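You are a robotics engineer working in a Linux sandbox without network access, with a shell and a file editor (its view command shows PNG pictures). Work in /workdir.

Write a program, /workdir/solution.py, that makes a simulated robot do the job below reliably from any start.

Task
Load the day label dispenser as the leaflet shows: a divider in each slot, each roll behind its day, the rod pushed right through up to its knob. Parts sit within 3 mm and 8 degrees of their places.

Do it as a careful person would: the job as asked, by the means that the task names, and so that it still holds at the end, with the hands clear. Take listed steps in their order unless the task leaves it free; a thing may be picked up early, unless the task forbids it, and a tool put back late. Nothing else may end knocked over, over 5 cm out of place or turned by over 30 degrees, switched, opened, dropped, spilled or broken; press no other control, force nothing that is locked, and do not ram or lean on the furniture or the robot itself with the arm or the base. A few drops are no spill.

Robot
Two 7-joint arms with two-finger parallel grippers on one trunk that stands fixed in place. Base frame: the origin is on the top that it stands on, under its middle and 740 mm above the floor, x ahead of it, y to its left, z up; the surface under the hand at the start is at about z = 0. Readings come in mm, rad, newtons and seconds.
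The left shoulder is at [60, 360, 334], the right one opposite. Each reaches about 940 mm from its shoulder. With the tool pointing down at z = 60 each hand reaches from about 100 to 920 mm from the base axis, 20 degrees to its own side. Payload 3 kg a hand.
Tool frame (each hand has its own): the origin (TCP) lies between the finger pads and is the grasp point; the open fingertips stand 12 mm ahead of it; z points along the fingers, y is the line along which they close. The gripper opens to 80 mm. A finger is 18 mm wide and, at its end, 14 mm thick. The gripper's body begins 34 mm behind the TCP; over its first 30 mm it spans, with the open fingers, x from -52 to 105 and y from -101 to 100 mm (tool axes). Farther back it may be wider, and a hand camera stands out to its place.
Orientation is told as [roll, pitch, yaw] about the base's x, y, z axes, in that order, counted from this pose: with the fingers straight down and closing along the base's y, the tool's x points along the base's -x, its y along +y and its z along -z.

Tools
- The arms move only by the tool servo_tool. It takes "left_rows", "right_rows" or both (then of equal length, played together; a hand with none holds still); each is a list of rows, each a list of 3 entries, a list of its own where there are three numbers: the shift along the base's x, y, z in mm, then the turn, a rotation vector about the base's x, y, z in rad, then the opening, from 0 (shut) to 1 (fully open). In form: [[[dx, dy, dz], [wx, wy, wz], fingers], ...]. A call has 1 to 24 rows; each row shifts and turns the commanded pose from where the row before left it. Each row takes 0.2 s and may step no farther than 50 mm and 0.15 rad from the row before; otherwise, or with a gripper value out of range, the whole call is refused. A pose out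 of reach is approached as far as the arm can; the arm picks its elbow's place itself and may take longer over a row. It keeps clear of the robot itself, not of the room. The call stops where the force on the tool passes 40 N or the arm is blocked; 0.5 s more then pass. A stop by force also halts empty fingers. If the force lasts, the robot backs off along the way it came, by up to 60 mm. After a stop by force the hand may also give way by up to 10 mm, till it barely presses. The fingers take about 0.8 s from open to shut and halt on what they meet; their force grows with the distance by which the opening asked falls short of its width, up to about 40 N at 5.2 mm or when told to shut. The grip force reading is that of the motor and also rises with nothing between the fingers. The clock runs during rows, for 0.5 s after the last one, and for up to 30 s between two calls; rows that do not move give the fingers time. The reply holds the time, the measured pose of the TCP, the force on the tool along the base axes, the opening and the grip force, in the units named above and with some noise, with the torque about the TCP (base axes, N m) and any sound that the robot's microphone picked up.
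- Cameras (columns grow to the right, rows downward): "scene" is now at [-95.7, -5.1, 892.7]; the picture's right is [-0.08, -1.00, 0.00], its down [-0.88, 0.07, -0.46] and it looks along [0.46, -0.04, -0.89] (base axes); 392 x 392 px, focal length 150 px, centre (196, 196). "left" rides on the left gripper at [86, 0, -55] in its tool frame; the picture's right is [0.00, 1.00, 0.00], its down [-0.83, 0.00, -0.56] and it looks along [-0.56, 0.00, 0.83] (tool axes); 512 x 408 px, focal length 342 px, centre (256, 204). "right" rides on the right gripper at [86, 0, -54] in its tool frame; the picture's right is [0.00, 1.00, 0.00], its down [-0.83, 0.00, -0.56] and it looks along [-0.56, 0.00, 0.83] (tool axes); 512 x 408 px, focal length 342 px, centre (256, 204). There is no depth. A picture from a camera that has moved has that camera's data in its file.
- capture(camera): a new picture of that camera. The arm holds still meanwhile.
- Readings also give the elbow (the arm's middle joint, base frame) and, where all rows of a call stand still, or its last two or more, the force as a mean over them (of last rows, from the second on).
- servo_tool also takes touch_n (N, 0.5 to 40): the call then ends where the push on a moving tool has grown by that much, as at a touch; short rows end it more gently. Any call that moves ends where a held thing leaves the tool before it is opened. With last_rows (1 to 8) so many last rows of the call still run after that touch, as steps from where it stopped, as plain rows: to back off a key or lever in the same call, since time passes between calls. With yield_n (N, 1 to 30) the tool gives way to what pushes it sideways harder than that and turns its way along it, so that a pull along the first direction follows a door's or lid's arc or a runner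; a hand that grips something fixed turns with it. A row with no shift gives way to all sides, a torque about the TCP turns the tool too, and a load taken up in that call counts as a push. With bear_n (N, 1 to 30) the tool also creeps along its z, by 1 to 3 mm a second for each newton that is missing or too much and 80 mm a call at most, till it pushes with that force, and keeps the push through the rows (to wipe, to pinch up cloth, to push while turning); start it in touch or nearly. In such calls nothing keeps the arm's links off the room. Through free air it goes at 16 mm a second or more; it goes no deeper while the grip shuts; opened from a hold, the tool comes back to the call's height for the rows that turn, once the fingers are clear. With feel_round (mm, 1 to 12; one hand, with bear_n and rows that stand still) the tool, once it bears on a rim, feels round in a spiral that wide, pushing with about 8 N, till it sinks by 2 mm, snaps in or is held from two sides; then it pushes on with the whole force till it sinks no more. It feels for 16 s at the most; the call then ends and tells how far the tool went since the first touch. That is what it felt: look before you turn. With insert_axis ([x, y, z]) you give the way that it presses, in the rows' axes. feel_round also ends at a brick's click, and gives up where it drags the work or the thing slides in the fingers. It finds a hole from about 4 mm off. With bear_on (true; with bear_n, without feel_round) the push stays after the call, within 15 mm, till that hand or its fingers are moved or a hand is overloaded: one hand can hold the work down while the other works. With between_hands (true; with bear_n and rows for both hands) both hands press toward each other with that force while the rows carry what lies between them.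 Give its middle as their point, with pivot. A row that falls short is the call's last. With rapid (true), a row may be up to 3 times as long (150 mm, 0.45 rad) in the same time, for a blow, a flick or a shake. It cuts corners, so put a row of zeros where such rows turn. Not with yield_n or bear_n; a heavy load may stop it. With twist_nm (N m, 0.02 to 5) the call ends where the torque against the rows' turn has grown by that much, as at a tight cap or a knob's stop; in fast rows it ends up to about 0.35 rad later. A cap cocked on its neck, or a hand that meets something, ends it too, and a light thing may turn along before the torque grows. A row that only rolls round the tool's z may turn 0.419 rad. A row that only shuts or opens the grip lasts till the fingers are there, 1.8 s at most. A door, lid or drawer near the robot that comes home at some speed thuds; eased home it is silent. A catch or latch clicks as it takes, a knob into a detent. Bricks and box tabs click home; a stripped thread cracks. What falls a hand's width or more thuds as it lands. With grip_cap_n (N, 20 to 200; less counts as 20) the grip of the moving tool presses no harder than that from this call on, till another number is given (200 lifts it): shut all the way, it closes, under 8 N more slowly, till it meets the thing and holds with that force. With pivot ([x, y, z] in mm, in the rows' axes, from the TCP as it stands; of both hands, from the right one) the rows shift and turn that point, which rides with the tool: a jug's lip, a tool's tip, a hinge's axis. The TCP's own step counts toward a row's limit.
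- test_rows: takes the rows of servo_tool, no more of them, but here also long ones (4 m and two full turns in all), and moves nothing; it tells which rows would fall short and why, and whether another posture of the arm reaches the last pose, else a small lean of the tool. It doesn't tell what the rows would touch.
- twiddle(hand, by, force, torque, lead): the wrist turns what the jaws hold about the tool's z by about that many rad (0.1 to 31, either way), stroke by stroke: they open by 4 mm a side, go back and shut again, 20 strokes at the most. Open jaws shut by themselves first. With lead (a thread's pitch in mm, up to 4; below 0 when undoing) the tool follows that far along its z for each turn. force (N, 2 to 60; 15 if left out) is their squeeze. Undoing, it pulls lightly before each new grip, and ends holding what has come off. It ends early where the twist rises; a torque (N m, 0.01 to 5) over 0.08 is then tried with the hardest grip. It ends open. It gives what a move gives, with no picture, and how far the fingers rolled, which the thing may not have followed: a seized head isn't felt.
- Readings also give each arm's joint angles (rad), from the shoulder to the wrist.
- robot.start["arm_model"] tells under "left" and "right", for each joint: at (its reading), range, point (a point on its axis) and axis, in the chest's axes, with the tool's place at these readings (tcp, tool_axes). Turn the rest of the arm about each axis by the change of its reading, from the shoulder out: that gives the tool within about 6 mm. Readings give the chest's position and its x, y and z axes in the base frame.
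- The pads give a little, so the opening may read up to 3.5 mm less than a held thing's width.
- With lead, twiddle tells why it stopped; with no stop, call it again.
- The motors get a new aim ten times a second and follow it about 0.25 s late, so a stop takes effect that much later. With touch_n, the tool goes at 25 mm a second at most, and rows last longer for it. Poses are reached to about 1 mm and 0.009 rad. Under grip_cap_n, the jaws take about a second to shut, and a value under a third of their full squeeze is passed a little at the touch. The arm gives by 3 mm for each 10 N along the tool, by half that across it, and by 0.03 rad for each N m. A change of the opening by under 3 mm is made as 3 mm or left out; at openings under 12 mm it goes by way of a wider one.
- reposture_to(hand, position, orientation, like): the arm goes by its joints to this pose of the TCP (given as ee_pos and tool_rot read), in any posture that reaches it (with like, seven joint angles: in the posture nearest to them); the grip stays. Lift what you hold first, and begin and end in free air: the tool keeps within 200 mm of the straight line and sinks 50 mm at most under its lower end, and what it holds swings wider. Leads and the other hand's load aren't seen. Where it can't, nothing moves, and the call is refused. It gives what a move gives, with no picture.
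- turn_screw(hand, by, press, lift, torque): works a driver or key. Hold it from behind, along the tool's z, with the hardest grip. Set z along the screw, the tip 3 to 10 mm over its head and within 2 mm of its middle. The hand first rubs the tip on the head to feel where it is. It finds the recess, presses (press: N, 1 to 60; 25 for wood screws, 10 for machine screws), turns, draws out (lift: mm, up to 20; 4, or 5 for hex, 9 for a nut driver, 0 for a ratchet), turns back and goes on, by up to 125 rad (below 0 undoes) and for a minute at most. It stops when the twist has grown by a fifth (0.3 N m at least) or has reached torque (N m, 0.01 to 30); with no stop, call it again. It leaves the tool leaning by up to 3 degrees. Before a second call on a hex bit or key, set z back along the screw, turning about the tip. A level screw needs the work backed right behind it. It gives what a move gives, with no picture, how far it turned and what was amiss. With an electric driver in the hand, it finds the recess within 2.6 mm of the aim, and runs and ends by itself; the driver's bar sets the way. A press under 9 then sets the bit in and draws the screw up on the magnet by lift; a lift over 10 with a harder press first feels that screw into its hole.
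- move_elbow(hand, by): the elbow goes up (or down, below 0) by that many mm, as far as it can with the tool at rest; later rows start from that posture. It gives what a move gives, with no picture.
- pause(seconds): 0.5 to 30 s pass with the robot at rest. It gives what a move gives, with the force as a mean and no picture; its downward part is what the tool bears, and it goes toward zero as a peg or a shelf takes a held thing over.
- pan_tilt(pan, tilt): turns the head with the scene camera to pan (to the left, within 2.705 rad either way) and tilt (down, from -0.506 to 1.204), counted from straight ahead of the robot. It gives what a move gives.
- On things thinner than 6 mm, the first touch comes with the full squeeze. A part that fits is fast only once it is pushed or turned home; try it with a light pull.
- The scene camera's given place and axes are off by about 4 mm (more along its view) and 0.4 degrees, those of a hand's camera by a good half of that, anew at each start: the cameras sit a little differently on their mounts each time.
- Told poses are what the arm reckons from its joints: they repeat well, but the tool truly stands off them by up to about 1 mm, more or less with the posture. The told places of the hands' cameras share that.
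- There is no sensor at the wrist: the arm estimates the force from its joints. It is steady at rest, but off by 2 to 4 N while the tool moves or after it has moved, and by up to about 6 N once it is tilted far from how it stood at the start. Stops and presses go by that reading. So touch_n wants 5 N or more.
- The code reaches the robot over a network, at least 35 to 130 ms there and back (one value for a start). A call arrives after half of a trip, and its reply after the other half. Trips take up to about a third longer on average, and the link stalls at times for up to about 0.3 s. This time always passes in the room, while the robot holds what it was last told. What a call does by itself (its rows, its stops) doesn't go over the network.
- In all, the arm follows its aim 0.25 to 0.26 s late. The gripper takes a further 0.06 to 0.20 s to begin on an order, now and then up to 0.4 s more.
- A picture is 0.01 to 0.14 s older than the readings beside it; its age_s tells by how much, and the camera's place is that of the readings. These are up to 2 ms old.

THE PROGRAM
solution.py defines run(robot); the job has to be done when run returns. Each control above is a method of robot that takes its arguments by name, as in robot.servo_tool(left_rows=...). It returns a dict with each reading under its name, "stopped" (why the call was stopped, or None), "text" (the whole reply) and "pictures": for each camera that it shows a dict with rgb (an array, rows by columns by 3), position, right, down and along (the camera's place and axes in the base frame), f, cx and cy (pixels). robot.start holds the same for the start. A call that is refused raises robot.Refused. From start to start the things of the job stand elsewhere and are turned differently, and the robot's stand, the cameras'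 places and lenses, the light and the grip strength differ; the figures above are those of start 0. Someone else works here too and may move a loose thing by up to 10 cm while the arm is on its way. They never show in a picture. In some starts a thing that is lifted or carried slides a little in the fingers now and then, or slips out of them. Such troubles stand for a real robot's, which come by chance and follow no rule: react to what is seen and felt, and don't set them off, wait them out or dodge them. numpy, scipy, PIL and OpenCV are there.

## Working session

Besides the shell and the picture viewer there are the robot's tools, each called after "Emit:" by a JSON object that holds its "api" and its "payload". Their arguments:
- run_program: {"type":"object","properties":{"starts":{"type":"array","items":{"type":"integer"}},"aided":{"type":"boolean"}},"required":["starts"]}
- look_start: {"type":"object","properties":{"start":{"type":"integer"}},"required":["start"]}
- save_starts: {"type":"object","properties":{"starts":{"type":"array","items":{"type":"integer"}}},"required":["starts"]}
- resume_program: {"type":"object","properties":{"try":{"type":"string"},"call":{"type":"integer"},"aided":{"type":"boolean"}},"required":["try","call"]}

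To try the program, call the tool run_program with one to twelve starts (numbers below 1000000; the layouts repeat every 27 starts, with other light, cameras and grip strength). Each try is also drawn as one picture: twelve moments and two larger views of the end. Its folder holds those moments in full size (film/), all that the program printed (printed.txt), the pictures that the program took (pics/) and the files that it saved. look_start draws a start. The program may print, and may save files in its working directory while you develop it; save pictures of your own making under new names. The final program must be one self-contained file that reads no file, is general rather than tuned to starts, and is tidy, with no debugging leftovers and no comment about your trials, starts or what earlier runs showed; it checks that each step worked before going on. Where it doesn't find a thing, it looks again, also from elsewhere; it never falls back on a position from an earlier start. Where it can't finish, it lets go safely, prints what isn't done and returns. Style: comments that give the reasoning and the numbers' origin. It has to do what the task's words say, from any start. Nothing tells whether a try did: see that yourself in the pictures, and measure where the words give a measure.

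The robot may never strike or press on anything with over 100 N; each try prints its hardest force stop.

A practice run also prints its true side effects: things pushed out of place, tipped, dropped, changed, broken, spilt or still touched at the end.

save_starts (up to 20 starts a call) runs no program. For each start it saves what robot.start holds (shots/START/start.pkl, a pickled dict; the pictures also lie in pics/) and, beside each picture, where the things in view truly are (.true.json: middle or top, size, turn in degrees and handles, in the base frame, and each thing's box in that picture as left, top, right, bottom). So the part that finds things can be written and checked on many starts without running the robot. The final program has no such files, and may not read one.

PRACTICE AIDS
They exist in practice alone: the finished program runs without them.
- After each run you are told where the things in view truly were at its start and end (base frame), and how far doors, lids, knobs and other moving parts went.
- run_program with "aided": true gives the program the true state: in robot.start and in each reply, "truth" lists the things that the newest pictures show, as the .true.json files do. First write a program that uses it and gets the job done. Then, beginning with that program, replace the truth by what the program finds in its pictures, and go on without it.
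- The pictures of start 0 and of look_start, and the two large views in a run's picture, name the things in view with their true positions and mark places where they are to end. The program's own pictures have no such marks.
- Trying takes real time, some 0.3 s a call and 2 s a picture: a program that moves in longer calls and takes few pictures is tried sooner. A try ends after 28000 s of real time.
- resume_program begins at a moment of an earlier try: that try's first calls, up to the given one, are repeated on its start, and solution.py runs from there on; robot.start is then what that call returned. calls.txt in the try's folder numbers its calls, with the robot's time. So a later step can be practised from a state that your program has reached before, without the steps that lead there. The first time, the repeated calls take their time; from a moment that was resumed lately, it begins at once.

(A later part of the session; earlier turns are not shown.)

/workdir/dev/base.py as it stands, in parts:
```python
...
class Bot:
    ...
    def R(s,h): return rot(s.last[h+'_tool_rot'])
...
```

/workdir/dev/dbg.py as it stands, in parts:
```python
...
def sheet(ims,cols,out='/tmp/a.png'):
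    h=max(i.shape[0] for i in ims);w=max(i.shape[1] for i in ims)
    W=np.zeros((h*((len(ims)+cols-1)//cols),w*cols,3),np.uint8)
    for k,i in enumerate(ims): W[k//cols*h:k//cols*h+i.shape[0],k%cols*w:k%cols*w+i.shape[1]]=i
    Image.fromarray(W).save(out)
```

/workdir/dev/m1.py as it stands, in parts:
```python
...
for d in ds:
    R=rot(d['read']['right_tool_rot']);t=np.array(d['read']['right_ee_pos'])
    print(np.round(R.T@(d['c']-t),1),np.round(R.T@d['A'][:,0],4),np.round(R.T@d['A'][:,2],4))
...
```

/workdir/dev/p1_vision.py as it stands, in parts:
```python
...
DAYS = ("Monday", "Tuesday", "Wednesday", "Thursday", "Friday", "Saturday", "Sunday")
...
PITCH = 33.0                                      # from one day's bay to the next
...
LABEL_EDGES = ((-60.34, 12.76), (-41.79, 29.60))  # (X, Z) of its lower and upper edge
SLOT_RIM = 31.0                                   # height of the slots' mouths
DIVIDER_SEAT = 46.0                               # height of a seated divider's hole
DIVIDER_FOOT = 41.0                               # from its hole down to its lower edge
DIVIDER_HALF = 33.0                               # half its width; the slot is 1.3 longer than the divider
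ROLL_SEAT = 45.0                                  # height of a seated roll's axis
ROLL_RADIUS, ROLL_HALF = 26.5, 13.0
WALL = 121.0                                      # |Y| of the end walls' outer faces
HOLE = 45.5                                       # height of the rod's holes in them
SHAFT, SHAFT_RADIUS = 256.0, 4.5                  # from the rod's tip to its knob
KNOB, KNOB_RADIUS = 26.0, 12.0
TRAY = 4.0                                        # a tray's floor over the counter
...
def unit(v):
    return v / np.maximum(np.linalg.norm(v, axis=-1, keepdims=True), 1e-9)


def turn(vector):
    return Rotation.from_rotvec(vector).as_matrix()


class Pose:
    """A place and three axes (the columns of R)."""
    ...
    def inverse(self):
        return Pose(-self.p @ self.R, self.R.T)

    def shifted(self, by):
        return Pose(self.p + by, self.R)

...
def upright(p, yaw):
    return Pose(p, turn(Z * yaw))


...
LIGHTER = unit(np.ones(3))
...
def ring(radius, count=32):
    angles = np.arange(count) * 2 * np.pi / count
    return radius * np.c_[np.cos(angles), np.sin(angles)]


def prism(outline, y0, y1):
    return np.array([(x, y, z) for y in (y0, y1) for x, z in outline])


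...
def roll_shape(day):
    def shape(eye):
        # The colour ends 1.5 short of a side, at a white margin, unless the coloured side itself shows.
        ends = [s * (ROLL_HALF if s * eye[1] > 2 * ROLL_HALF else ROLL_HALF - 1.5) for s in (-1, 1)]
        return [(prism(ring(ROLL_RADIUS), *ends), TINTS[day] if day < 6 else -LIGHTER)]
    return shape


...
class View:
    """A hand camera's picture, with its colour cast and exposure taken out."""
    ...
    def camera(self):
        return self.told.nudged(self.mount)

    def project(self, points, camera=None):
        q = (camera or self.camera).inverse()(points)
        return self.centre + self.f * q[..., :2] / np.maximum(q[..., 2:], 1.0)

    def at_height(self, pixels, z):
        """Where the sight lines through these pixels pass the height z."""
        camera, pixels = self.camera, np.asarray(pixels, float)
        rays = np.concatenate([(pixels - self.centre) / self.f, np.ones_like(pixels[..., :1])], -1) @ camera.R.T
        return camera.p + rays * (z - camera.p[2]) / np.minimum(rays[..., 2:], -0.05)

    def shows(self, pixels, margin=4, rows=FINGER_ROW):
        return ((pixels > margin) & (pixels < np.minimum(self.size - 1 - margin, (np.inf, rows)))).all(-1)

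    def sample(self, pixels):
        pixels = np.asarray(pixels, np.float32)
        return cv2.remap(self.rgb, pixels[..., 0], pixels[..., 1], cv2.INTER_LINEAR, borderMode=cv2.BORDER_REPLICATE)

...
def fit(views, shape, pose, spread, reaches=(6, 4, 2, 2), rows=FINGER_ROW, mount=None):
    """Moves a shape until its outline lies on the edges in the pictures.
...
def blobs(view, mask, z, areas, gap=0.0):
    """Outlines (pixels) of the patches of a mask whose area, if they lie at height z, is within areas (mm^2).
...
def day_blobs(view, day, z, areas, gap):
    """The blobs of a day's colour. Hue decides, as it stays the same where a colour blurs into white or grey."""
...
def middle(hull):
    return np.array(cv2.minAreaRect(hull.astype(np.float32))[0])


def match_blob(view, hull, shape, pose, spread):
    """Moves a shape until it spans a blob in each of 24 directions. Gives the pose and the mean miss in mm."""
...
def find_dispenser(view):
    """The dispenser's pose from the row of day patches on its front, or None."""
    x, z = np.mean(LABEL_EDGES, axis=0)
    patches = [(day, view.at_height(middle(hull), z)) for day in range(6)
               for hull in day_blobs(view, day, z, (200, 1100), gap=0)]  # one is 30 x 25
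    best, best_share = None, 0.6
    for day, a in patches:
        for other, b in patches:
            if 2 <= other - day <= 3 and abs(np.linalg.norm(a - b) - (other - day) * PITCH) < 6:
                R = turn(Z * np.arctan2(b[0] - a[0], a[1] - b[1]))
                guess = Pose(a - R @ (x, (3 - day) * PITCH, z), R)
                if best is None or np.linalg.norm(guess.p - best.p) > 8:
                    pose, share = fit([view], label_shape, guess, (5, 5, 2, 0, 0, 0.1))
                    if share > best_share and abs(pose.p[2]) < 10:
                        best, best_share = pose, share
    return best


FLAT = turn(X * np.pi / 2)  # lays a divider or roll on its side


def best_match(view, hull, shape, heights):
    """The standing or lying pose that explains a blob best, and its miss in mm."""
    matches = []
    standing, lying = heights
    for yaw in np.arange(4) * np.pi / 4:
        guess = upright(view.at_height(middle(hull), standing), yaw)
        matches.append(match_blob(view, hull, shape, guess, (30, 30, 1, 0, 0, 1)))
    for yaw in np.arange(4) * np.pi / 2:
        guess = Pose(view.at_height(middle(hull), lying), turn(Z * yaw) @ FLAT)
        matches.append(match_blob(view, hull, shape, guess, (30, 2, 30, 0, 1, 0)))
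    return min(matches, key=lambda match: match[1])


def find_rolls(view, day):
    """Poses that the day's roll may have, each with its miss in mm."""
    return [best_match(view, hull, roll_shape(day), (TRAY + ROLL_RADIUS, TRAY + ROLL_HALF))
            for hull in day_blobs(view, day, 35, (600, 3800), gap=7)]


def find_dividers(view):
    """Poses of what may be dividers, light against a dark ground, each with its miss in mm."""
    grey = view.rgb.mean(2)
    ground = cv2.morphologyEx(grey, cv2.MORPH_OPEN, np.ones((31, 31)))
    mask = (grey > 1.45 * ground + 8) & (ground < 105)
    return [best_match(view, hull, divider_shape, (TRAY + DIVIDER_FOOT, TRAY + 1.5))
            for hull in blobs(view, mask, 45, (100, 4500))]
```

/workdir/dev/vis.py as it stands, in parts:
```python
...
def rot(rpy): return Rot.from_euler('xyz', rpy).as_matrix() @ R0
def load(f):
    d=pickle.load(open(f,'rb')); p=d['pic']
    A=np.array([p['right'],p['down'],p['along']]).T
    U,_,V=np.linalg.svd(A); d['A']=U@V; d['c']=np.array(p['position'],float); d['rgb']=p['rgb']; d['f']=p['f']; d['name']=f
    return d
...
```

Emit:
{"api": "run_program", "payload": {"starts": [0], "aided": true}}

```text
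start 0: the program ran to its end; ended at 27 s after 23 calls; force stops 0; side effects: none; picture: runs/010_start0/film.png
truly, at the start (base frame, mm): day label dispenser middle [375.0, -80.0, 33.0], turned -88.0 degrees; monday label roll middle [351.0, 199.0, 31.0], turned -90.0 degrees; tuesday label roll middle [226.0, 187.0, 31.0], turned -90.0 degrees; wednesday label roll middle [225.0, 303.0, 31.0], turned -90.0 degrees; thursday label roll middle [351.0, 137.0, 31.0], turned -90.0 degrees; friday label roll middle [226.0, 245.0, 31.0], turned -90.0 degrees; saturday label roll middle [351.0, 261.0, 31.0], turned -90.0 degrees; sunday label roll middle [226.0, 129.0, 31.0], turned -90.0 degrees; roll divider middle [232.0, -345.0, 36.0], turned -90.0 degrees; roll divider middle [232.0, -395.0, 36.0], turned -90.0 degrees; roll divider middle [347.0, -395.0, 36.0], turned -90.0 degrees; dispenser rod middle [327.0, -470.0, 18.0], turned 180.0 degrees; day label leaflet middle [597.0, -90.0, 133.0], turned -90.0 degrees; black divider tray middle [327.0, -395.0, 10.0], turned -90.0 degrees; white roll tray middle [321.0, 216.0, 6.0], turned -90.0 degrees
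truly, at the end (base frame, mm): day label dispenser middle [375.0, -80.0, 33.0], turned -88.0 degrees; monday label roll middle [351.0, 199.0, 31.0], turned -90.0 degrees; tuesday label roll middle [226.0, 187.0, 31.0], turned -90.0 degrees; wednesday label roll middle [225.0, 303.0, 31.0], turned -90.0 degrees; thursday label roll middle [351.0, 137.0, 31.0], turned -90.0 degrees; friday label roll middle [226.0, 245.0, 31.0], turned -90.0 degrees; saturday label roll middle [351.0, 261.0, 31.0], turned -90.0 degrees; sunday label roll middle [226.0, 129.0, 31.0], turned -90.0 degrees; roll divider middle [232.0, -345.0, 36.0], turned -90.0 degrees; roll divider middle [232.0, -395.0, 36.0], turned -90.0 degrees; roll divider middle [347.0, -395.0, 36.0], turned -90.0 degrees; dispenser rod middle [327.0, -470.0, 18.0], turned 180.0 degrees; day label leaflet middle [597.0, -90.0, 133.0], turned -90.0 degrees; black divider tray middle [327.0, -395.0, 10.0], turned -90.0 degrees; linen tub middle [545.0, -46.0, 805.0], turned -87.0 degrees; white roll tray middle [321.0, 216.0, 6.0], turned -90.0 degrees
 0.0, 0.001] F [0.2, 0.0, 1.7] w 80.0 q [0.112, 0.077, 0.03, 1.904, -0.002, 1.161, 0.141]
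left to [400 250 420] got [400.4 249.9 420.6] [0.002, 0.597, 0.0] F [2.5, -0.1, 3.6] w 0.0 q [0.154, -0.244, 0.068, 2.079, 0.143, 1.89, 0.218]
right to [ 553.1 -403.7  352.5] got [ 552.9 -403.9  352.7] [0.001, -0.002, 0.002] F [1.5, 0.2, -1.8] w 80.0 q [-0.023, -0.173, -0.063, 2.213, -0.01, 1.101, -0.082]
right to [ 380 -300  300] got [ 379.2 -300.4  299.8] [-0.002, -0.002, 0.0] F [2.6, -0.3, -0.5] w 80.0 q [0.093, -0.688, 0.093, 2.789, 0.066, 1.037, 0.131]
left to [394  60 420] got [394.   60.3 419.7] [0.002, 0.602, 0.0] F [0.5, -1.7, 0.6] w 0.0 q [0.304, -0.031, 0.267, 1.864, 0.326, 1.822, 0.565]
right to [350 -20 200] got [350.2 -20.6 200.5] [1.567, -0.003, -0.002] F [1.5, 1.4, -1.5] w 80.0 q [0.904, 0.14, -0.438, 2.759, 2.04, 1.503, -1.319]
right to [350 -20 200] got [349.7 -19.3 199.8] [1.574, 0.005, 0.005] F [1.3, -0.9, -2.1] w 80.0 q [0.902, 0.152, -0.436, 2.754, 2.039, 1.518, -1.314]
right to [350 -20 200] got [349.8 -20.1 199.7] [1.573, -0.004, -0.002] F [1.3, 1.2, -1.3] w 0.0 q [0.902, 0.148, -0.435, 2.758, 2.046, 1.515, -1.325]
right to [350 -20 200] got [350.  -20.2 200.7] [1.566, 0.005, -0.002] F [2.0, 0.6, -1.4] w 0.0 q [0.904, 0.138, -0.435, 2.759, 2.042, 1.499, -1.309]
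right to [350 -20 200] got [350.3 -19.8 199.1] [-0.599, -1.568, 2.171] F [0.6, 0.2, -0.7] w 0.0 q [0.981, 0.154, -0.513, 2.756, 2.044, 1.518, -2.887]
right to [350 -20 200] got [350.4 -20.3 200.1] [0.274, -1.569, 1.3] F [1.2, 0.5, -1.7] w 0.0 q [0.981, 0.15, -0.513, 2.756, 2.042, 1.517, -2.882]
right to [350 -20 200] got [349.2 -20.  200.1] [0.321, -1.569, 1.254] F [1.3, -0.4, -1.4] w 40.0 q [0.981, 0.148, -0.511, 2.759, 2.044, 1.515, -2.882]
right to [350 -20 200] got [350.1 -20.3 199.6] [3.033, -1.567, -1.47] F [0.6, 1.6, -1.1] w 40.0 q [0.979, 0.154, -0.511, 2.759, 2.056, 1.527, -2.889]
right to [350 -20 200] got [350.1 -20.3 199.8] [0.292, -1.569, 1.283] F [1.8, 1.7, -2.5] w 80.0 q [0.981, 0.15, -0.513, 2.756, 2.042, 1.517, -2.882]
right to [350 -20 200] got [350.2 -19.3 200.8] [0.288, -1.569, 1.286] F [1.7, 0.0, -3.2] w 80.0 q [0.981, 0.147, -0.511, 2.756, 2.044, 1.513, -2.878]
right to [ 350 -150  200] got [ 349.7 -150.2  199.7] [3.105, -1.569, -1.543] F [1.6, 2.1, -1.0] w 80.0 q [0.735, 0.103, -0.716, 2.848, 1.616, 1.634, -2.925]
left to [ 394 -120  420] got [ 393.5 -120.1  419.7] [0.002, 0.593, -0.002] F [2.3, -1.1, -0.9] w 0.0 q [0.494, 0.367, 0.393, 1.389, 0.318, 1.794, 0.899]
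```

```bash
cd /workdir; cat > dev/t5.py <<'E'
import sys,glob,pickle,time; sys.path.insert(0,'dev')
from p1_vision import *; from dbg import *
from vis import rot
ims=[]
for i in range(5):
    d=pickle.load(open('runs/010_start0/g%d.pkl'%i,'rb')); v=View(d['pic'],np.zeros(6))
    T=Pose(d['read']['right_ee_pos'],rot(d['read']['right_tool_rot']))
    s=2.4; u=np.arange(-130,130,1/s); w=np.arange(-200,30,1/s)
    ax=Y if i<2 else X
    if i<2: ax=Y if abs(T.R[2,1])<.5 else X
    else: ax=Y if abs(T.R[2,1])<.5 else X
    P=u[None,:,None]*ax+w[:,None,None]*Z
    uv=v.project(T(P)).astype(np.float32)
    im=cv2.remap(d['pic']['rgb'],uv[...,0],uv[...,1],cv2.INTER_CUBIC)
    for a in range(-120,130,20):
        cv2.line(im,(int((a+130)*s),0),(int((a+130)*s),im.shape[0]),(255,255,0) if a else (255,0,0),1); cv2.putText(im,str(a),(int((a+130)*s)+2,12),0,.4,(255,0,255))
    for a in range(-200,30,20):
        cv2.line(im,(0,int((a+200)*s)),(im.shape[1],int((a+200)*s)),(255,255,0) if a else (255,0,0),1); cv2.putText(im,str(a),(2,int((a+200)*s)-2),0,.4,(255,0,255))
    print(i,ax,T.R[2]); ims.append(im)
sheet(ims,3)
E
python dev/t5.py; ls runs/010_start0/film
```

```text
0 [1. 0. 0.] [0.00499998 0.99998237 0.00320363]
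1 [1. 0. 0.] [ 0.00499998  0.999976   -0.00479625]
2 [0. 1. 0.] [-0.99999839  0.00048606 -0.00172932]
3 [0. 1. 0.] [-0.99999279  0.00041144  0.00377396]
4 [0. 1. 0.] [-0.99999839  0.00051022 -0.00172234]
00_0s.png
01_0s.png
02_6s.png
03_6s.png
04_12s.png
05_12s.png
06_18s.png
07_18s.png
08_24s.png
09_24s.png
10_27s.png
11_27s.png
```

View /tmp/a.png

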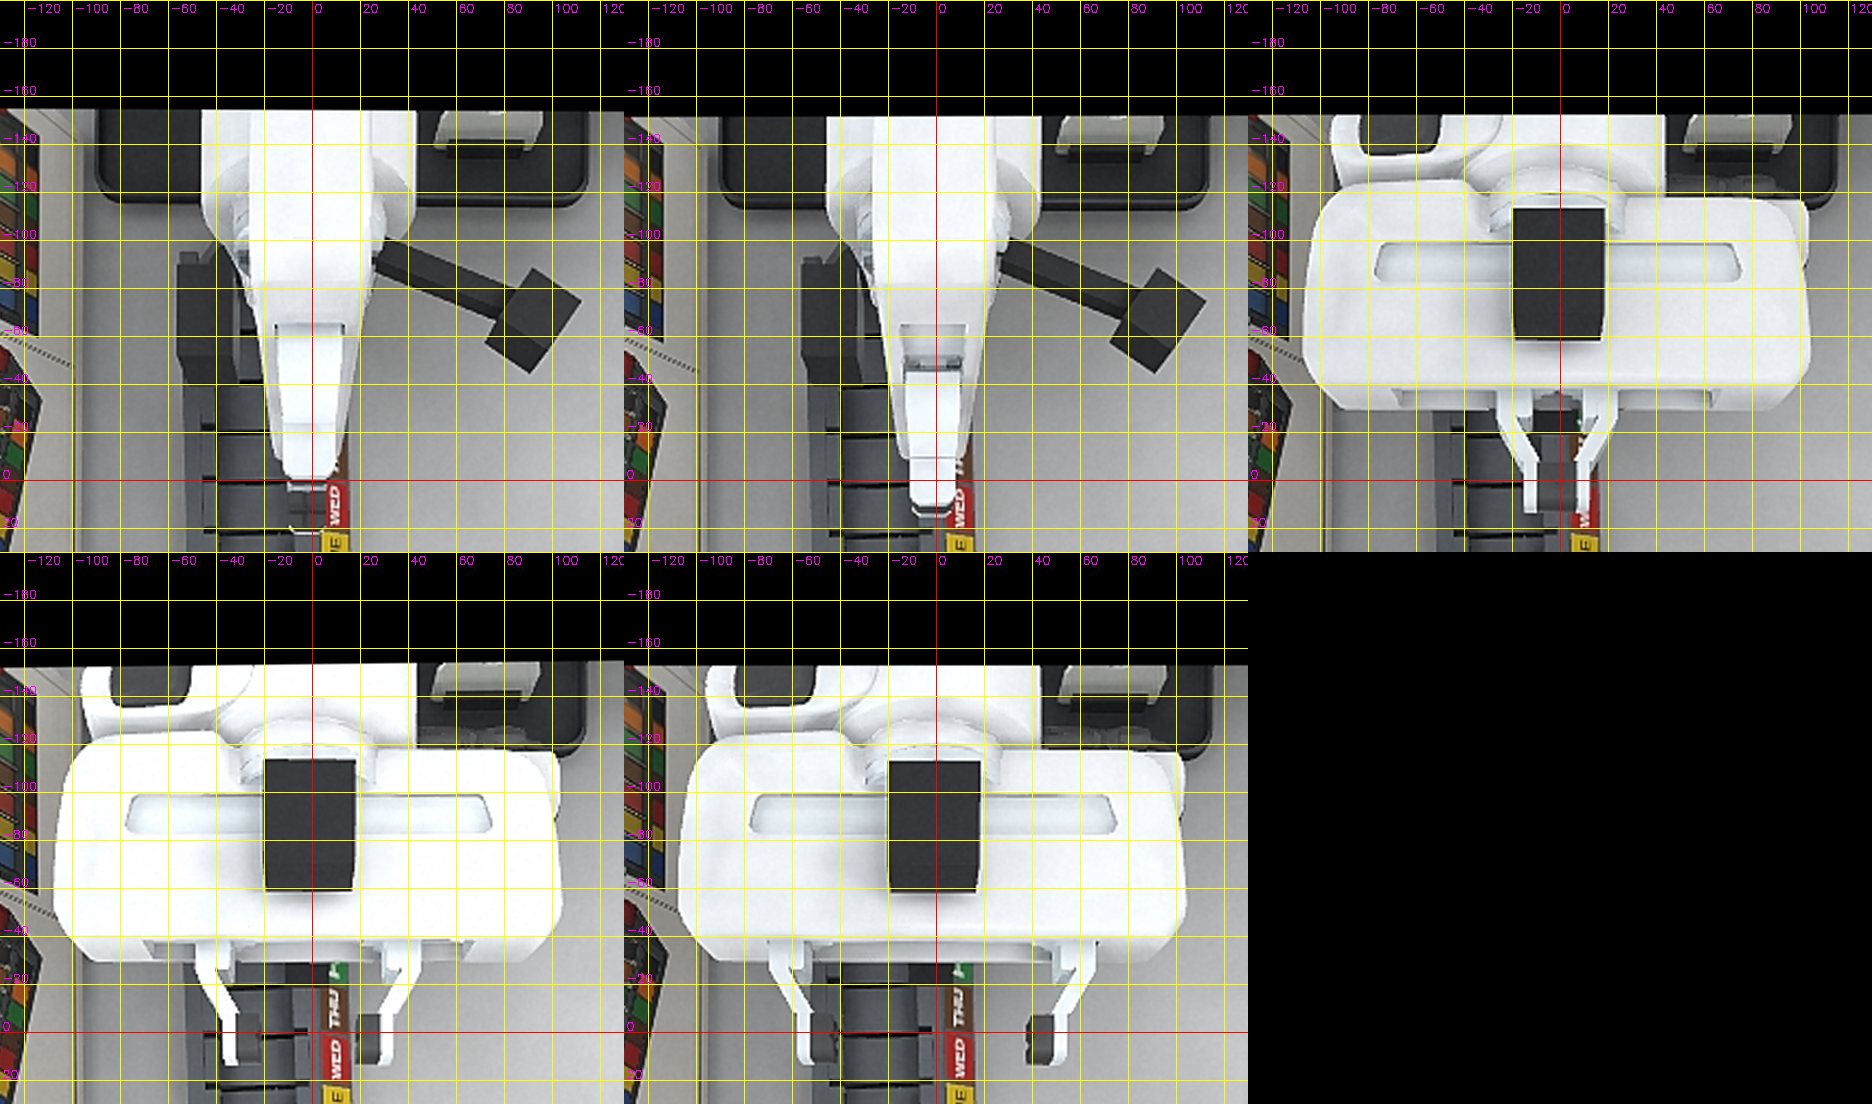

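View /workdir/runs/010_start0/film.png

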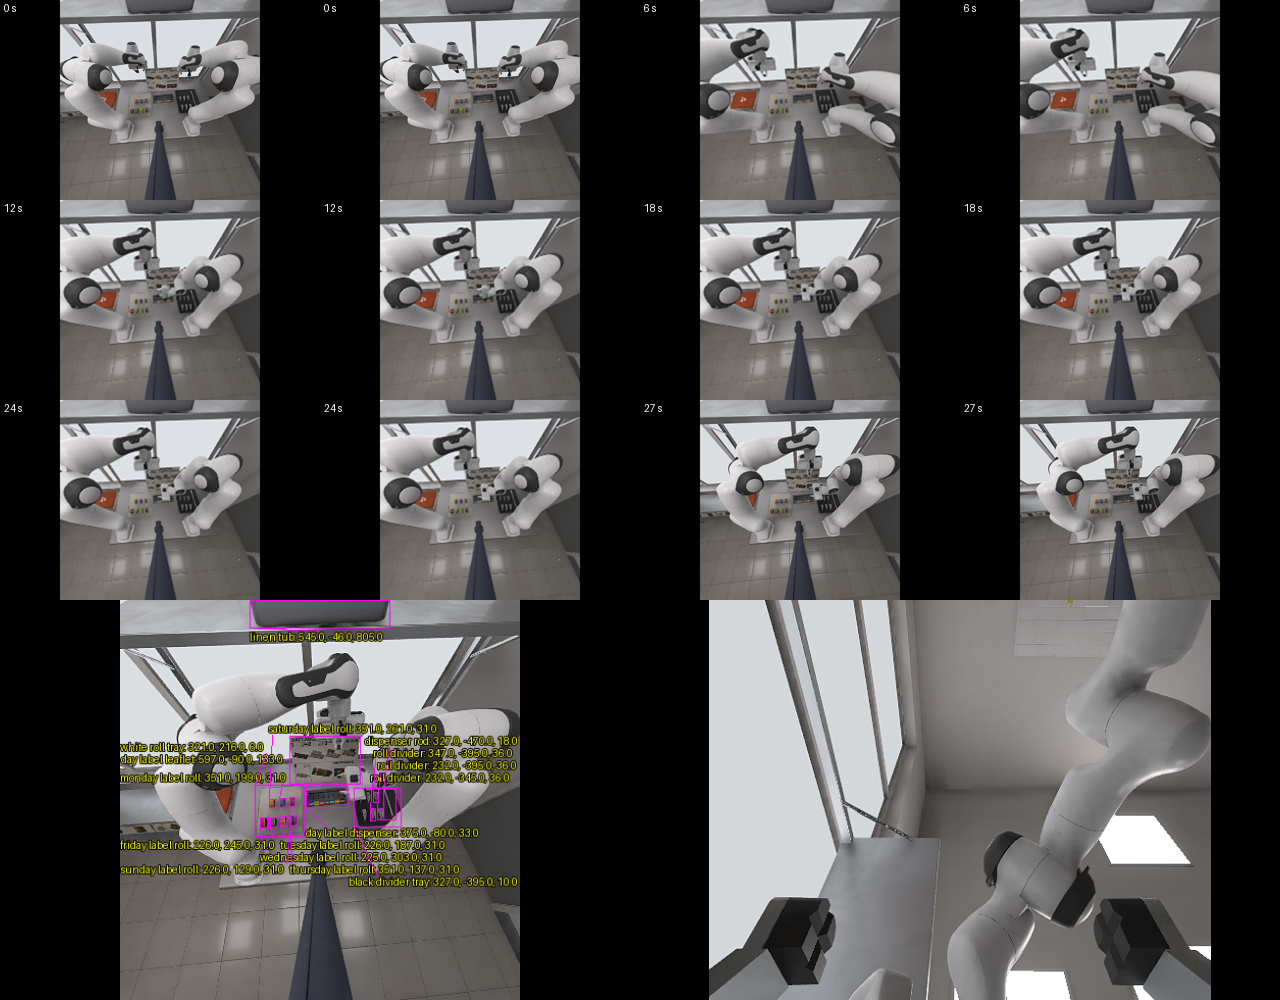

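```bash
cd /workdir; python - <<'E'
s=open('dev/p1_vision.py').read()
s=s[:s.index("FLAT = turn(")]
s=s.replace("pose, share = fit([view], label_shape, guess, (5, 5, 2, 0, 0, 0.1))","pose, share = fit([view], label_shape, guess, (5, 5, 5, 0, 0, 0.1))").replace("abs(pose.p[2]) < 10","abs(pose.p[2]) < 15")
s+='''FLAT = turn(X * np.pi / 2)  # lays a divider or roll on its side


def best_match(view, hull, shape, heights):
    """The standing or lying pose that explains a blob best, and its miss in mm."""
    matches = []
    standing, lying = heights
    for yaw in np.arange(4) * np.pi / 4:
        guess = upright(view.at_height(middle(hull), standing), yaw)
        matches.append(match_blob(view, hull, shape, guess, (30, 30, 0, 0, 0, 1)))
    for yaw in np.arange(4) * np.pi / 2:
        guess = Pose(view.at_height(middle(hull), lying), turn(Z * yaw) @ FLAT)
        matches.append(match_blob(view, hull, shape, guess, (30, 0, 30, 0, 1, 0)))
    return min(matches, key=lambda match: match[1])


def find_rolls(view, day):
    """Poses that the day's roll may have, each with its miss in mm."""
    return [best_match(view, hull, roll_shape(day), (TRAY + ROLL_RADIUS, TRAY + ROLL_HALF))
            for hull in day_blobs(view, day, 35, (600, 3800), gap=7)]


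def find_dividers(view):
    """Poses of what may be dividers, light against a dark ground, each with its miss in mm."""
    grey = view.rgb.mean(2)
    ground = cv2.morphologyEx(grey, cv2.MORPH_OPEN, np.ones((41, 41)))
    mask = (grey > 1.45 * ground + 8) & (ground < 105)
    return [best_match(view, hull, divider_shape, (TRAY + DIVIDER_FOOT, TRAY + 1.5))
            for hull in blobs(view, mask, 45, (100, 4500))]


def best_shaft(views, starts, ends):
    """Of the lines from starts to ends, the index of the one that shows both edges of the shaft best, and how well."""
    starts, ends = np.broadcast_arrays(starts, ends)
    points = starts[:, None] + np.linspace(0.03, 0.95, 30)[:, None] * (ends - starts)[:, None]
    score = 0
    for view in views:
        side = unit(np.cross((ends - starts)[:, None], points - view.camera.p))
        steps = []
        for sign in (-1, 1):
            outer, inner = (view.project(points + sign * side * (SHAFT_RADIUS + d)) for d in (1.5, -1.5))
            steps.append(np.abs(view.sample(outer) - view.sample(inner)).mean(2) * view.shows(outer))
        # The root keeps a short, bright stretch from outweighing a long, faint one.
        score = score + np.sqrt(np.minimum(*steps)).mean(1) / len(views)
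    return score.argmax(), score.max()


def rod_pose(knob_end, tip):
    along = unit(tip - knob_end)
    across = unit(np.cross(along, Z))
    return Pose(knob_end + SHAFT * along, np.c_[across, along, np.cross(across, along)])


def rod_from_knob(views, knob, yaws, tilts):
    """The rod's pose among the given directions from the knob's middle, and how well its shaft shows."""
    yaw, tilt = (a.ravel() for a in np.meshgrid(yaws, tilts))
    along = np.c_[-np.sin(yaw) * np.cos(tilt), np.cos(yaw) * np.cos(tilt), np.sin(tilt)]
    starts, ends = knob + along * KNOB / 2, knob + along * (KNOB / 2 + SHAFT)
    best, score = best_shaft(views, starts, ends)
    return rod_pose(starts[best], ends[best]), score


def find_knobs(view):
    return [middle(hull) for hull in day_blobs(view, 2, 18, (300, 1300), gap=3)]  # one is 24 x 26


def meeting_point(views, pixels):
    """The point nearest to the sight lines through one pixel of each view."""
    eyes = [view.camera.p for view in views]
    rays = [unit(view.at_height(pixel, 0) - eye) for view, pixel, eye in zip(views, pixels, eyes)]
    across = [np.eye(3) - np.outer(ray, ray) for ray in rays]
    return np.linalg.solve(sum(across), sum(a @ eye for a, eye in zip(across, eyes)))
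'''
open('dev/p1_vision.py','w').write(s)
E
cat > dev/p2_hand.py <<'E'


# ---------------------------------------------------------------- moving
DOWN = np.diag([-1.0, 1.0, -1.0])  # the tool's axes with the fingers straight down
OPEN = 80.0
LEAN = 0.55  # leaning out this far, a hand reaches close to its shoulder and its camera looks straight down


class Trouble(Exception):
    """A step went wrong; it is worth looking again and starting the step over."""


class Slipped(Trouble):
    pass


def tool(p, pitch=0.0, yaw=0.0, roll=0.0):
    return Pose(p, turn(Z * yaw) @ turn(Y * pitch) @ turn(X * roll) @ DOWN)


def spin_between(a, b):
    return Rotation.from_matrix(b.R @ a.R.T).as_rotvec()


class Hand:
    def __init__(self, robot, name, readings):
        self.robot, self.name, self.readings = robot, name, readings
        self.side = 1 if name == "left" else -1
        self.shoulder = np.array([60.0, 360.0 * self.side, 334.0])
        self.aim, self.opening = self.pose, OPEN
        self.mount, self.calibrated = np.zeros(6), False  # how the camera truly sits against its told place
        self.lens = self.pose.inverse() @ View(robot.start["pictures"][name], self.mount).told
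        self.held, self.held_width = None, 0.0            # the held part's pose in the tool's frame

    @property
    def pose(self):
        rotation = Rotation.from_euler("xyz", self.readings[self.name + "_tool_rot"]).as_matrix()
        return Pose(self.readings[self.name + "_ee_pos"], rotation @ DOWN)

    @property
    def width(self):
        return self.readings[self.name + "_gripper_width"]

    def rows(self, poses):
        return {self.name + "_rows": [[(b.p - a.p).tolist(), spin_between(a, b).tolist(), self.opening / OPEN]
                                      for a, b in zip([self.aim] + list(poses), poses)]}

    def reaches(self, *poses):
        return "every row is in reach" in self.robot.test_rows(**self.rows(poses))["text"]

    def play(self, poses, step, **limits):
        """Moves through the poses in rows of at most step mm. Tells whether it got to the last."""
        path = []
        for a, b in zip((self.aim,) + poses, poses):
            spin = spin_between(a, b)
            count = int(max(np.linalg.norm(b.p - a.p) / step, np.linalg.norm(spin) / 0.14)) + 1
            path += [Pose(a.p + t * (b.p - a.p), turn(t * spin) @ a.R) for t in np.arange(1, count + 1) / count]
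        for first in range(0, len(path), 24):
            part = path[first:first + 24]
            self.readings.update(self.robot.servo_tool(**self.rows(part), **limits))
            stopped = self.readings["stopped"] or ""
            # A row that is out of reach ends the call without a word, so the pose has to tell.
            arrived = (not stopped and np.linalg.norm(self.pose.p - part[-1].p) < 5
                       and np.linalg.norm(spin_between(self.pose, part[-1])) < 0.06)
            self.aim = part[-1] if arrived else self.pose
            if self.held is not None and ("left the tool" in stopped or self.width < self.held_width / 2):
                self.held = None
                raise Slipped("the part slipped out of the fingers")
            if not arrived:
                return False
        return True

    def go(self, *poses, step=45.0, rest=0):
        """A move through free air; rest adds rows that stand still, in which the arm settles."""
        if not self.play(poses + poses[-1:] * rest, step):
            raise Trouble(f"the {self.name} hand didn't get where it was sent")

    def feel(self, pose, force=10.0, slack=2.0):
        """Moves gently until it touches. Gives the distance that is left.

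        The force reading jumps by some newtons as the arm starts and stops,
        so a touch counts only once a second try gets no farther.
        """
        left = np.inf
        for _ in range(5):
            arrived = self.play((pose,), 5.0, touch_n=force)
            before, left = left, np.linalg.norm(self.pose.p - pose.p)
            if arrived or left < slack or before - left < 1.0:
                break
        return left

    def open(self, opening):
        self.held, self.opening = None, opening
        self.play((self.aim,), 1.0)

    def grasp(self, part, thickness):
        """Shuts the fingers on a part and checks by their opening that they have it."""
        self.open(0.0)
        if not max(thickness - 3.5, 1.2) < self.width < thickness + 2:  # the pads give by up to 3.5
            return False
        self.held, self.held_width = self.pose.inverse() @ part, self.width
        return True

    def holding_at(self, part):
        """The tool pose that puts the held part at this pose."""
        return part @ self.held.inverse()

    def rise(self, z):
        if self.aim.p[2] < z:
            self.go(self.aim.shifted(Z * (z - self.aim.p[2])))

    def eye_at(self, place, pitch=LEAN, yaw=0.0, roll=0.0):
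        """The tool pose that puts the camera at this place."""
        return tool(place, pitch, yaw, roll) @ Pose(-self.lens.p)

    def eye_on(self, target, distance, pitch=LEAN, yaw=0.0, roll=0.0):
        """The tool pose from which the target shows in the middle of what the fingers leave free."""
        sight = tool(target, pitch, yaw, roll).R @ self.lens.R @ unit(np.array([0, -0.15, 1]))
        return self.eye_at(target - distance * sight, pitch, yaw, roll)

    def look(self):
        view = View(self.robot.capture(camera=self.name)["pictures"][self.name], self.mount)
        view.tool = view.told @ self.lens.inverse()
        return view

    def look_from(self, *poses):
        self.go(*poses, rest=1)
        return self.look()
E
cat > dev/p3_job.py <<'E'


# ---------------------------------------------------------------- the job
CLEAR = 82.0  # a carried part's underside passes 10 over the highest thing on the counter, a seated roll


class Job:
    def __init__(self, robot):
        readings = dict(robot.start)
        self.left, self.right = (Hand(robot, name, readings) for name in ("left", "right"))
        self.dispenser = None
        self.todo = ([f"divider {k + 1}" for k in range(6)] + [f"{day} roll" for day in DAYS] + ["rod"])

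    def other(self, hand):
        return self.left if hand is self.right else self.right

    # ---- getting about and finding the dispenser

    def park(self, hand):
        place = tool((400, 470 * hand.side, 300), 0.45)
        if np.linalg.norm(hand.aim.p - place.p) > 5:
            hand.rise(150)
            hand.go(place)

    def use(self, hand):
        """Makes room for this hand, and calibrates its camera the first time."""
        self.park(self.other(hand))
        for _ in range(3):
            if not hand.calibrated:
                self.calibrate(hand)
        if not hand.calibrated:
            raise Trouble(f"the {hand.name} camera could not be calibrated")
        return hand

    def survey(self, hand, ys):
        """Pictures from high up, each of about 330 x 640 of the counter; then again from other places."""
        hand.rise(150)
        for x, z, aside in ((320, 430, 0), (260, 400, 70), (390, 400, -70)):
            for y in ys:
                yield hand.look_from(hand.eye_at((x, y + aside, z), 0.45))

    def seek_dispenser(self, hand):
        for view in self.survey(hand, (-60, 150 * hand.side, -250)):
            found = find_dispenser(view)
            if found is not None:
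                self.dispenser = upright(found.p * (1, 1, 0), found.yaw)
                return
        raise Trouble("the dispenser is nowhere to be seen")

    def calibrate(self, hand):
        """Finds the camera's true seat from pictures of the day patches taken with the wrist turned every way."""
        self.seek_dispenser(hand)
        x, z = np.mean(LABEL_EDGES, axis=0)
        target, yaw = self.dispenser((x, 15, z)), self.dispenser.yaw
        views = [hand.look_from(hand.eye_on(target, 240, pitch, yaw + swing, roll))
                 for pitch, swing, roll in ((LEAN, 0.7, 0), (0.4, 0, 0.35), (0.1, 0, 0), (0.4, 0, -0.35), (LEAN, -0.7, 0))]
        pose, share = fit(views, label_shape, self.dispenser, (5, 5, 0, 0, 0, 0.1), (10, 7, 4, 2, 2), mount=hand.mount)
        hand.calibrated = share > 0.85  # less if the dispenser was moved between the pictures
        if hand.calibrated:
            self.dispenser = pose
        else:
            hand.mount[:] = 0
        log("calibrated", hand.name, hand.mount, share)

    def sight_dispenser(self, view):
        """Measures the dispenser anew. Its height is left free, which takes up what is wrong in the arm's own pose."""
        pose, share = fit([view], label_shape, self.dispenser, (5, 5, 5, 0, 0, 0.1))
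        if share < 0.7:
            pose = find_dispenser(view)
        if pose is not None:
            self.dispenser = pose
        log("dispenser", pose, share)
        return pose is not None

    def hover(self, hand, place):
        """Brings the hand to place(), which hangs on where the dispenser is, and gives a picture from there."""
        for _ in range(4):
            view = hand.look_from(place())
            if not self.sight_dispenser(view):
                self.seek_dispenser(hand)
            elif np.linalg.norm(place().p - hand.aim.p) < 10:
                return view
        raise Trouble("the dispenser doesn't stay in sight")

    def seat(self, y, z):
        return self.dispenser @ Pose((0, y, z))

    def in_dispenser(self, point):
        return (np.abs(self.dispenser.inverse()(point)[:2] - (-9, 0)) < (58, 135)).all()

    # ---- taking dividers and rolls

    def take_standing(self, hand, guess, find, shape, grip, opening, thickness, foot):
        """Looks closely at a standing part, grips it by its faces at grip (in its frame) and lifts it."""
        hand.opening = opening
        for _ in range(3):
            yaw = (guess.yaw + np.pi / 2) % np.pi - np.pi / 2
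            view = hand.look_from(hand.eye_at(guess.p * (1, 1, 0) + Z * 225, LEAN, yaw))
            seen = [pose for pose, miss in find(view) if miss < 1.5 and not self.in_dispenser(pose.p)]
            if not seen:
                raise Trouble("the part isn't where it was")
            part = min(seen, key=lambda pose: np.linalg.norm(pose.p - guess.p))
            moved, guess = np.linalg.norm(part.p - guess.p), part
            if moved < 20:
                break
        part, share = fit([view], shape, part, (3, 3, 0, 0, 0, 0.1), (3, 2, 2))
        part = upright(part.p, (part.yaw + np.pi / 2) % np.pi - np.pi / 2)
        log("take", part, share)
        at = part @ grip
        hand.go(at.shifted(Z * 55), at.shifted(Z * 32), step=30)
        if hand.feel(at) > 3 or not hand.grasp(part, thickness):
            hand.open(opening)
            hand.rise(150)
            raise Trouble("the fingers missed the part")
        hand.go(at.shifted(Z * 20), step=8)  # slowly out of its holder
        hand.go(at.shifted(Z * (CLEAR + foot - part.p[2])), step=30)

    def fetch_divider(self):
        hand = self.use(self.right)
        for view in self.survey(hand, (self.dispenser.p[1] - 260, self.dispenser.p[1])):
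            seen = [pose for pose, miss in find_dividers(view) if miss < 1.0 and not self.in_dispenser(pose.p)]
            if seen:
                # The hand leans outward, so the far ones have to go first.
                guess = max(seen, key=lambda pose: pose.p[0] + 0.3 * pose.p[1])
                self.take_standing(hand, guess, find_dividers, divider_shape, DIVIDER_GRIP, 16, 3, DIVIDER_FOOT)
                return hand
        raise Trouble("no divider is to be seen")

    def fetch_roll(self, day):
        hand = self.use(self.left)
        for view in self.survey(hand, (self.dispenser.p[1] + 290, self.dispenser.p[1])):
            seen = [(miss, pose) for pose, miss in find_rolls(view, day) if miss < 1.5 and not self.in_dispenser(pose.p)]
            if seen:
                guess = min(seen, key=lambda match: match[0])[1]
                self.take_standing(hand, guess, lambda v: find_rolls(v, day), roll_shape(day), ROLL_GRIP, 42, 26, ROLL_RADIUS)
                return hand
        raise Trouble(f"the {DAYS[day]} roll is nowhere to be seen")

    def sight_held(self, hand, view, shape, spread):
        """Measures how the part sits in the fingers, in the same picture as the dispenser."""
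        part, share = fit([view], shape, view.tool @ hand.held, spread, (8, 5, 3, 2, 2), rows=np.inf)
        change = (view.tool @ hand.held).inverse() @ part
        log("held", change, share)
        if share > 0.5:
            hand.held = view.tool.inverse() @ part

    # ---- dividers

    def place_divider(self, k):
        hand, y = self.fetch_divider(), (2.5 - k) * PITCH
        depth = SLOT_RIM + DIVIDER_FOOT - DIVIDER_SEAT

        def at(lift, back=0.0, aside=0.0, tip=0.0):
            """The tool pose with the divider's lower front corner this far from its seat, tipped about that corner."""
            corner = np.array([-DIVIDER_HALF, 0, -DIVIDER_FOOT])
            seat = self.seat(y, DIVIDER_SEAT) @ Pose(corner + (back, aside, lift), turn(-Y * tip)) @ Pose(-corner)
            return hand.holding_at(seat)

        def aim_again(view):
            self.sight_held(hand, view, divider_shape, (2, 2, 5, 0, 0, 0.02))

        aim_again(self.hover(hand, lambda: at(CLEAR - 5)))
        for attempt, aside in enumerate((0, 0, 0.9, -0.9, 0, 1.8, -1.8)):
            hand.go(at(depth + 12), step=20)
            aim_again(self.hover(hand, lambda: at(depth + 12)))
            hand.go(at(depth + 9))
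            if attempt:
                # Corner first: it finds the slot with room to spare, and the slot's end then lines the divider up.
                hand.go(at(depth + 9, 2.5, aside, 0.14))
                if hand.feel(at(depth - 6, 2.5, aside, 0.14)) > 3:
                    continue
                hand.play((at(depth - 6, -1.2, aside, 0.14), at(depth - 6, -1.2, aside, 0.07), at(depth - 6, -1.2, aside)), 2.0)
            left = hand.feel(at(-1.5, -0.3 * bool(attempt), aside), slack=3)
            log("divider in", k, attempt, left)
            if left < depth - 6:  # more than it can slide in the fingers would be left on the rim
                break
        else:
            raise Trouble("the divider doesn't go into its slot")
        hand.open(16)
        hand.go(hand.aim.shifted(Z * 30), step=15)
        self.check_divider(hand, k)

    def check_divider(self, hand, k):
        """Looks at the divider's face from the side that is still empty, and presses it down if it stands proud."""
        y = (2.5 - k) * PITCH
        for _ in range(3):
            view = self.hover(hand, lambda: hand.eye_at(self.dispenser((-10, y - 70 if k < 4 else y + 70, 215)), LEAN, self.dispenser.yaw))
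            seat = self.seat(y, DIVIDER_SEAT)
            part, share = fit([view], seated_divider_shape, seat, (2, 0, 5, 0, 0, 0), (8, 5, 3, 2))
            log("divider seat", k, seat.inverse() @ part, share)
            return

    # ---- rolls

    def place_roll(self, day):
        hand, y = self.fetch_roll(day), (3 - day) * PITCH

        def at(lift):
            return hand.holding_at(self.seat(y, ROLL_SEAT + lift))

        def aim_again(view):
            self.sight_held(hand, view, roll_shape(day), (2, 2, 5, 0, 0, 0))

        aim_again(self.hover(hand, lambda: at(CLEAR + ROLL_RADIUS - ROLL_SEAT)))
        hand.go(at(58))
        # The fingers are wider than the bay's gaps, so they stop just over the dividers and the roll drops the rest.
        low = at(0)
        low = low.shifted(Z * (ROLL_RELEASE + self.dispenser.p[2] - low.p[2]))
        left = hand.feel(low)
        log("roll in", day, left)
        if left > 15:
            raise Trouble("the roll doesn't go into its bay")
        hand.open(34)
        hand.go(hand.aim.shifted(Z * 20), step=15)
        view = self.hover(hand, lambda: hand.eye_at(self.dispenser((-5, y, 215)), LEAN, self.dispenser.yaw))
        seat = self.seat(y, ROLL_SEAT)
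        part, share = fit([view], roll_shape(day), seat, (3, 3, 0, 0, 0, 0.1), (5, 3, 2))
        log("roll seat", day, seat.inverse() @ part, share)

    # ---- the rod

    def locate_rod(self, hand):
        yaws = np.radians(np.arange(0, 360, 0.5))
        for view in self.survey(hand, (self.dispenser.p[1] - 330, self.dispenser.p[1])):
            knobs = [view.at_height(pixel, 18) for pixel in find_knobs(view)]
            guesses = [rod_from_knob([view], knob, yaws, 0.0) for knob in knobs if not self.in_dispenser(knob)]
            if not guesses:
                continue
            rod, score = max(guesses, key=lambda guess: guess[1])
            log("rod guess", rod, score)
            # Two pictures from either side give its height and slope; it lies across the picture's width in them.
            yaw = (rod.yaw + np.pi / 2) % np.pi - np.pi / 2
            centre = rod((0, -(SHAFT + KNOB) / 2, 0)) * (1, 1, 0)
            views = [hand.look_from(hand.eye_at(centre + side * rod.R[:, 0] + Z * 420, 0.45)) for side in (-70, 70)]
            pixels = [min(find_knobs(v), default=None, key=lambda p: np.linalg.norm(p - v.project(rod((0, -SHAFT, 0))))) for v in views]
            if any(pixel is None for pixel in pixels):
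                continue
            knob = meeting_point(views, pixels)
            rod, score = rod_from_knob(views, knob, rod.yaw + np.radians(np.arange(-12, 12, 0.3)), np.radians(np.arange(-16, 16, 0.6)))
            rod, share = fit(views, rod_shape, rod, (3, 3, 3, 0.02, 0, 0.02), (3, 2, 2))
            log("rod", rod, score, share)
            if share > 0.5:
                return rod_pose(rod((0, -SHAFT, 0)), rod.p)
        raise Trouble("the rod is nowhere to be seen")

    def rod_line(self, inside, roll):
        """The rod's pose with its tip this far inside the Sunday wall, rolled about itself."""
        return self.dispenser @ Pose((0, inside - WALL, HOLE), turn(Y * roll))

    def plan_rod(self, hand, rod):
        """A grip on the rod, a way to the dispenser and a roll of the wrist there that the arm can do."""
        point = rod((0, -ROD_GRIP, 0))
        above = max(0.0, TRAY + 13.5 - point[2])  # the fingertips reach 12 past the grasp point
        outward = unit((point - hand.shoulder) * (1, 1, 0))
        for lean in (0.0, 0.06, 0.12, 0.2):
            for sense in (1, -1):  # the camera toward the knob or toward the tip
                yaw = (rod.yaw + sense * np.pi / 2 + 2.0) % (2 * np.pi) - 2.0  # within the right wrist's range
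                grip = Pose(point + Z * above, turn(np.cross(Z, outward) * lean) @ tool(point, yaw=yaw).R)
                approach = [tool(point * (1, 1, 0) + outward * 60 + Z * 170, 0.0, yaw / 2),
                            grip.shifted(outward * 45 + Z * 100), grip.shifted(Z * 25), grip]
                if not hand.reaches(*approach):
                    continue
                held = grip.inverse() @ rod
                for roll in (0.0, 0.2, 0.35, 0.45, 0.55, 0.62):
                    ready = self.rod_line(-ROD_GAP, roll) @ held.inverse()
                    place = np.array([max(ready.p[0], 365), ready.p[1] - 20, 115])
                    swing = self.dispenser.yaw + sense * np.pi / 2 - yaw
                    carry = [grip.shifted(Z * 25), grip.shifted(outward * 45 + Z * 95)]
                    carry += [Pose(place, turn(Z * swing * t) @ grip.R) for t in (0, 0.33, 0.67, 1)]
                    carry += [Pose(place - Z * 45, ready.R), ready]
                    if hand.reaches(*approach, *carry, self.rod_line(ROD_GRIP - 20, roll) @ held.inverse()):
                        log("rod plan", lean, sense, roll, yaw)
                        return approach, carry, roll
        raise Trouble("the rod lies out of reach")

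    def sight_rod(self, hand):
        """Measures the held rod against the dispenser with the other hand's camera, from above and from the front."""
        eye, views = self.other(hand), []
        for pitch in (LEAN, -0.1):
            views.append(self.hover(eye, lambda: eye.eye_on(self.dispenser((-15, -105, 40)), 240, pitch, self.dispenser.yaw)))
            views[-1].dispenser = self.dispenser
        for view in views:
            view.told = self.dispenser @ view.dispenser.inverse() @ view.told
        rod = hand.pose @ hand.held
        rod = rod_pose(rod((0, -SHAFT, 0)), rod.p)
        # It may have slid or tipped between the pads, but not across them.
        slide = unit(np.cross(rod.R[:, 1], hand.pose.R[:, 1]))
        near, far = (a.ravel()[:, None] for a in np.meshgrid(np.arange(-12, 12.1, 1), np.arange(-40, 40.1, 1)))
        starts, ends = rod((0, -ROD_GRIP, 0)) + near * slide, rod.p + far * slide
        best, score = best_shaft(views, starts, ends)
        along = unit(ends[best] - starts[best])
        guess = rod_pose(starts[best] - along * (SHAFT - ROD_GRIP), starts[best] + along * ROD_GRIP)
        seen, share = fit(views, rod_shape, guess, (3, 1, 3, 0.02, 0, 0.02), (3, 2, 2))
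        log("held rod", rod.inverse() @ guess, rod.inverse() @ seen, score, share)
        correction = seen @ rod.inverse()
        hand.held = hand.pose.inverse() @ correction @ hand.pose @ hand.held

    def place_rod(self):
        hand = self.use(self.right)
        self.hover(hand, lambda: hand.eye_at(self.dispenser((-10, -60, 260)), LEAN, self.dispenser.yaw))
        rod = self.locate_rod(hand)
        approach, carry, roll = self.plan_rod(hand, rod)
        hand.opening = 26
        hand.go(*approach[:-1], step=35)
        if hand.feel(approach[-1]) > 4 or not hand.grasp(rod, 2 * SHAFT_RADIUS):
            hand.open(26)
            hand.go(*carry[:2])
            raise Trouble("the fingers missed the rod")
        hand.go(carry[0], step=10)
        hand.go(*carry[1:], step=30)

        def at(inside):
            return hand.holding_at(self.rod_line(inside, roll))

        self.sight_rod(hand)
        hand.go(at(-ROD_GAP), rest=1)
        self.sight_rod(hand)
        hand.go(at(-8), step=10)
        left = hand.feel(at(ROD_GRIP - 20), 8)
        log("rod in", left)
        if left > 5:
            raise Trouble("the rod doesn't go in")
        hand.open(22)
        R = hand.aim.R
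        back = -R[:, 2] * 35

        def behind(y):
            return Pose(self.dispenser((0, y, HOLE)) - R[:, 2] * 3, R)

        start = behind(-WALL - (SHAFT + KNOB - ROD_GRIP + 20) - 22)
        hand.go(hand.aim.shifted(back), step=20)
        hand.opening = 0
        hand.go(start.shifted(back), start, step=25)
        left = hand.feel(behind(-WALL - KNOB - 9 + 1.5), 8)
        log("rod pushed", left)
        hand.go(hand.aim.shifted(-self.dispenser.R[:, 1] * 10), hand.aim.shifted(back * 2))

    def attempt(self, name, step, *arguments):
        for _ in range(4):
            try:
                step(*arguments)
                self.todo.remove(name)
                return
            except Trouble as trouble:
                print(f"{name}: {trouble}")
                if not isinstance(trouble, Slipped):
                    raise
        raise Trouble("no tries are left")

    def do(self):
        for hand in (self.left, self.right):
            hand.rise(350)  # over the leaflet, beside which they start
        for k in range(6):
            self.attempt(f"divider {k + 1}", self.place_divider, k)
        for day in range(7):
            self.attempt(f"{DAYS[day]} roll", self.place_roll, day)
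        self.attempt("rod", self.place_rod)
        self.park(self.left)
        self.park(self.right)


DIVIDER_GRIP = tool((0, 0, 12), LEAN)                   # between the hole and the top
ROLL_GRIP = tool((0, 0, 0), 0.5) @ Pose((0, 0, -24))    # on the wall between core and rim
ROLL_RELEASE = 81.0
ROD_GRIP = 172.0
ROD_GAP = 18.0
SEATED = prism(np.r_[ring(23.0)[:17], [(s * DIVIDER_HALF, -15) for s in (-1, 1)]], -1.5, 1.5)


def seated_divider_shape(eye):
    return [(SEATED, LIGHTER)]


def run(robot):
    job = Job(robot)
    try:
        job.do()
    except Trouble as trouble:
        print("Not done:", trouble, job.todo)
E
cat > dev/p9_debug.py <<'E'


# ======== development only
import pickle, time, traceback
np.set_printoptions(suppress=True, linewidth=200, precision=2)
DBG = {'truth': None, 'n': 0, 'file': open('log.txt', 'w'), 't': 0}
def fmt(a):
    if isinstance(a, Pose): return '<%s %s>' % (np.round(a.p, 2), np.round(np.degrees(Rotation.from_matrix(a.R).as_rotvec()), 2))
    if isinstance(a, (float, np.floating)): return '%.2f' % a
    if isinstance(a, np.ndarray): return np.array2string(a, precision=4)
    return str(a)
def log(*a):
    DBG['file'].write('[%d %.0fs] ' % (DBG['n'], DBG['t']) + ' '.join(fmt(x) for x in a) + '\n'); DBG['file'].flush()
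_look = Hand.look
def look(self):
    v = _look(self)
    pickle.dump({'told': (v.told.p, v.told.R), 'mount': self.mount.copy(), 'hand': self.name, 'pic': DBG['pic'], 'truth': DBG['truth'],
                 'tool': (v.tool.p, v.tool.R), 'held': None if self.held is None else (self.held.p, self.held.R)}, open('v%03d.pkl' % DBG['n'], 'wb'))
    return v
Hand.look = look
class Spy:
    def __init__(s, robot): s.r = robot; s.start = robot.start; s.Refused = robot.Refused
    def __getattr__(s, name):
        def call(**kw):
            r = getattr(s.r, name)(**kw); DBG['n'] += 1
            if 'truth' in r: DBG['truth'] = r['truth']
            DBG['t'] = r.get('time_s', DBG['t'])
            if name == 'capture': DBG['pic'] = r['pictures'][kw['camera']]
            elif name == 'test_rows':
                if 'every row is in reach' not in r['text']: log('   test', r['text'][:150].replace('\n', ' '))
            else:
                extra = [l[:90] for l in r['text'].split('\n') if not l.startswith(('left', 'right', 'chest', 'head', 'time'))]
                h = 'left' if 'left_rows' in kw or kw.get('hand') == 'left' else 'right'
                if extra: log('   !', extra, r[h + '_force'], r[h + '_ee_pos'])
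            return r
        return call
_run = run
def run(robot):
    try: _run(Spy(robot))
    except Exception: log(traceback.format_exc()); raise
E
cat > dev/build.sh <<'E'
#!/bin/sh
cd /workdir; cat dev/p1_vision.py dev/p2_hand.py dev/p3_job.py dev/p9_debug.py $1 > solution.py; python -m pyflakes solution.py 2>/dev/null; python -c "import ast;ast.parse(open('solution.py').read())"
E
chmod +x dev/build.sh; dev/build.sh
```

```text
(no output)
```

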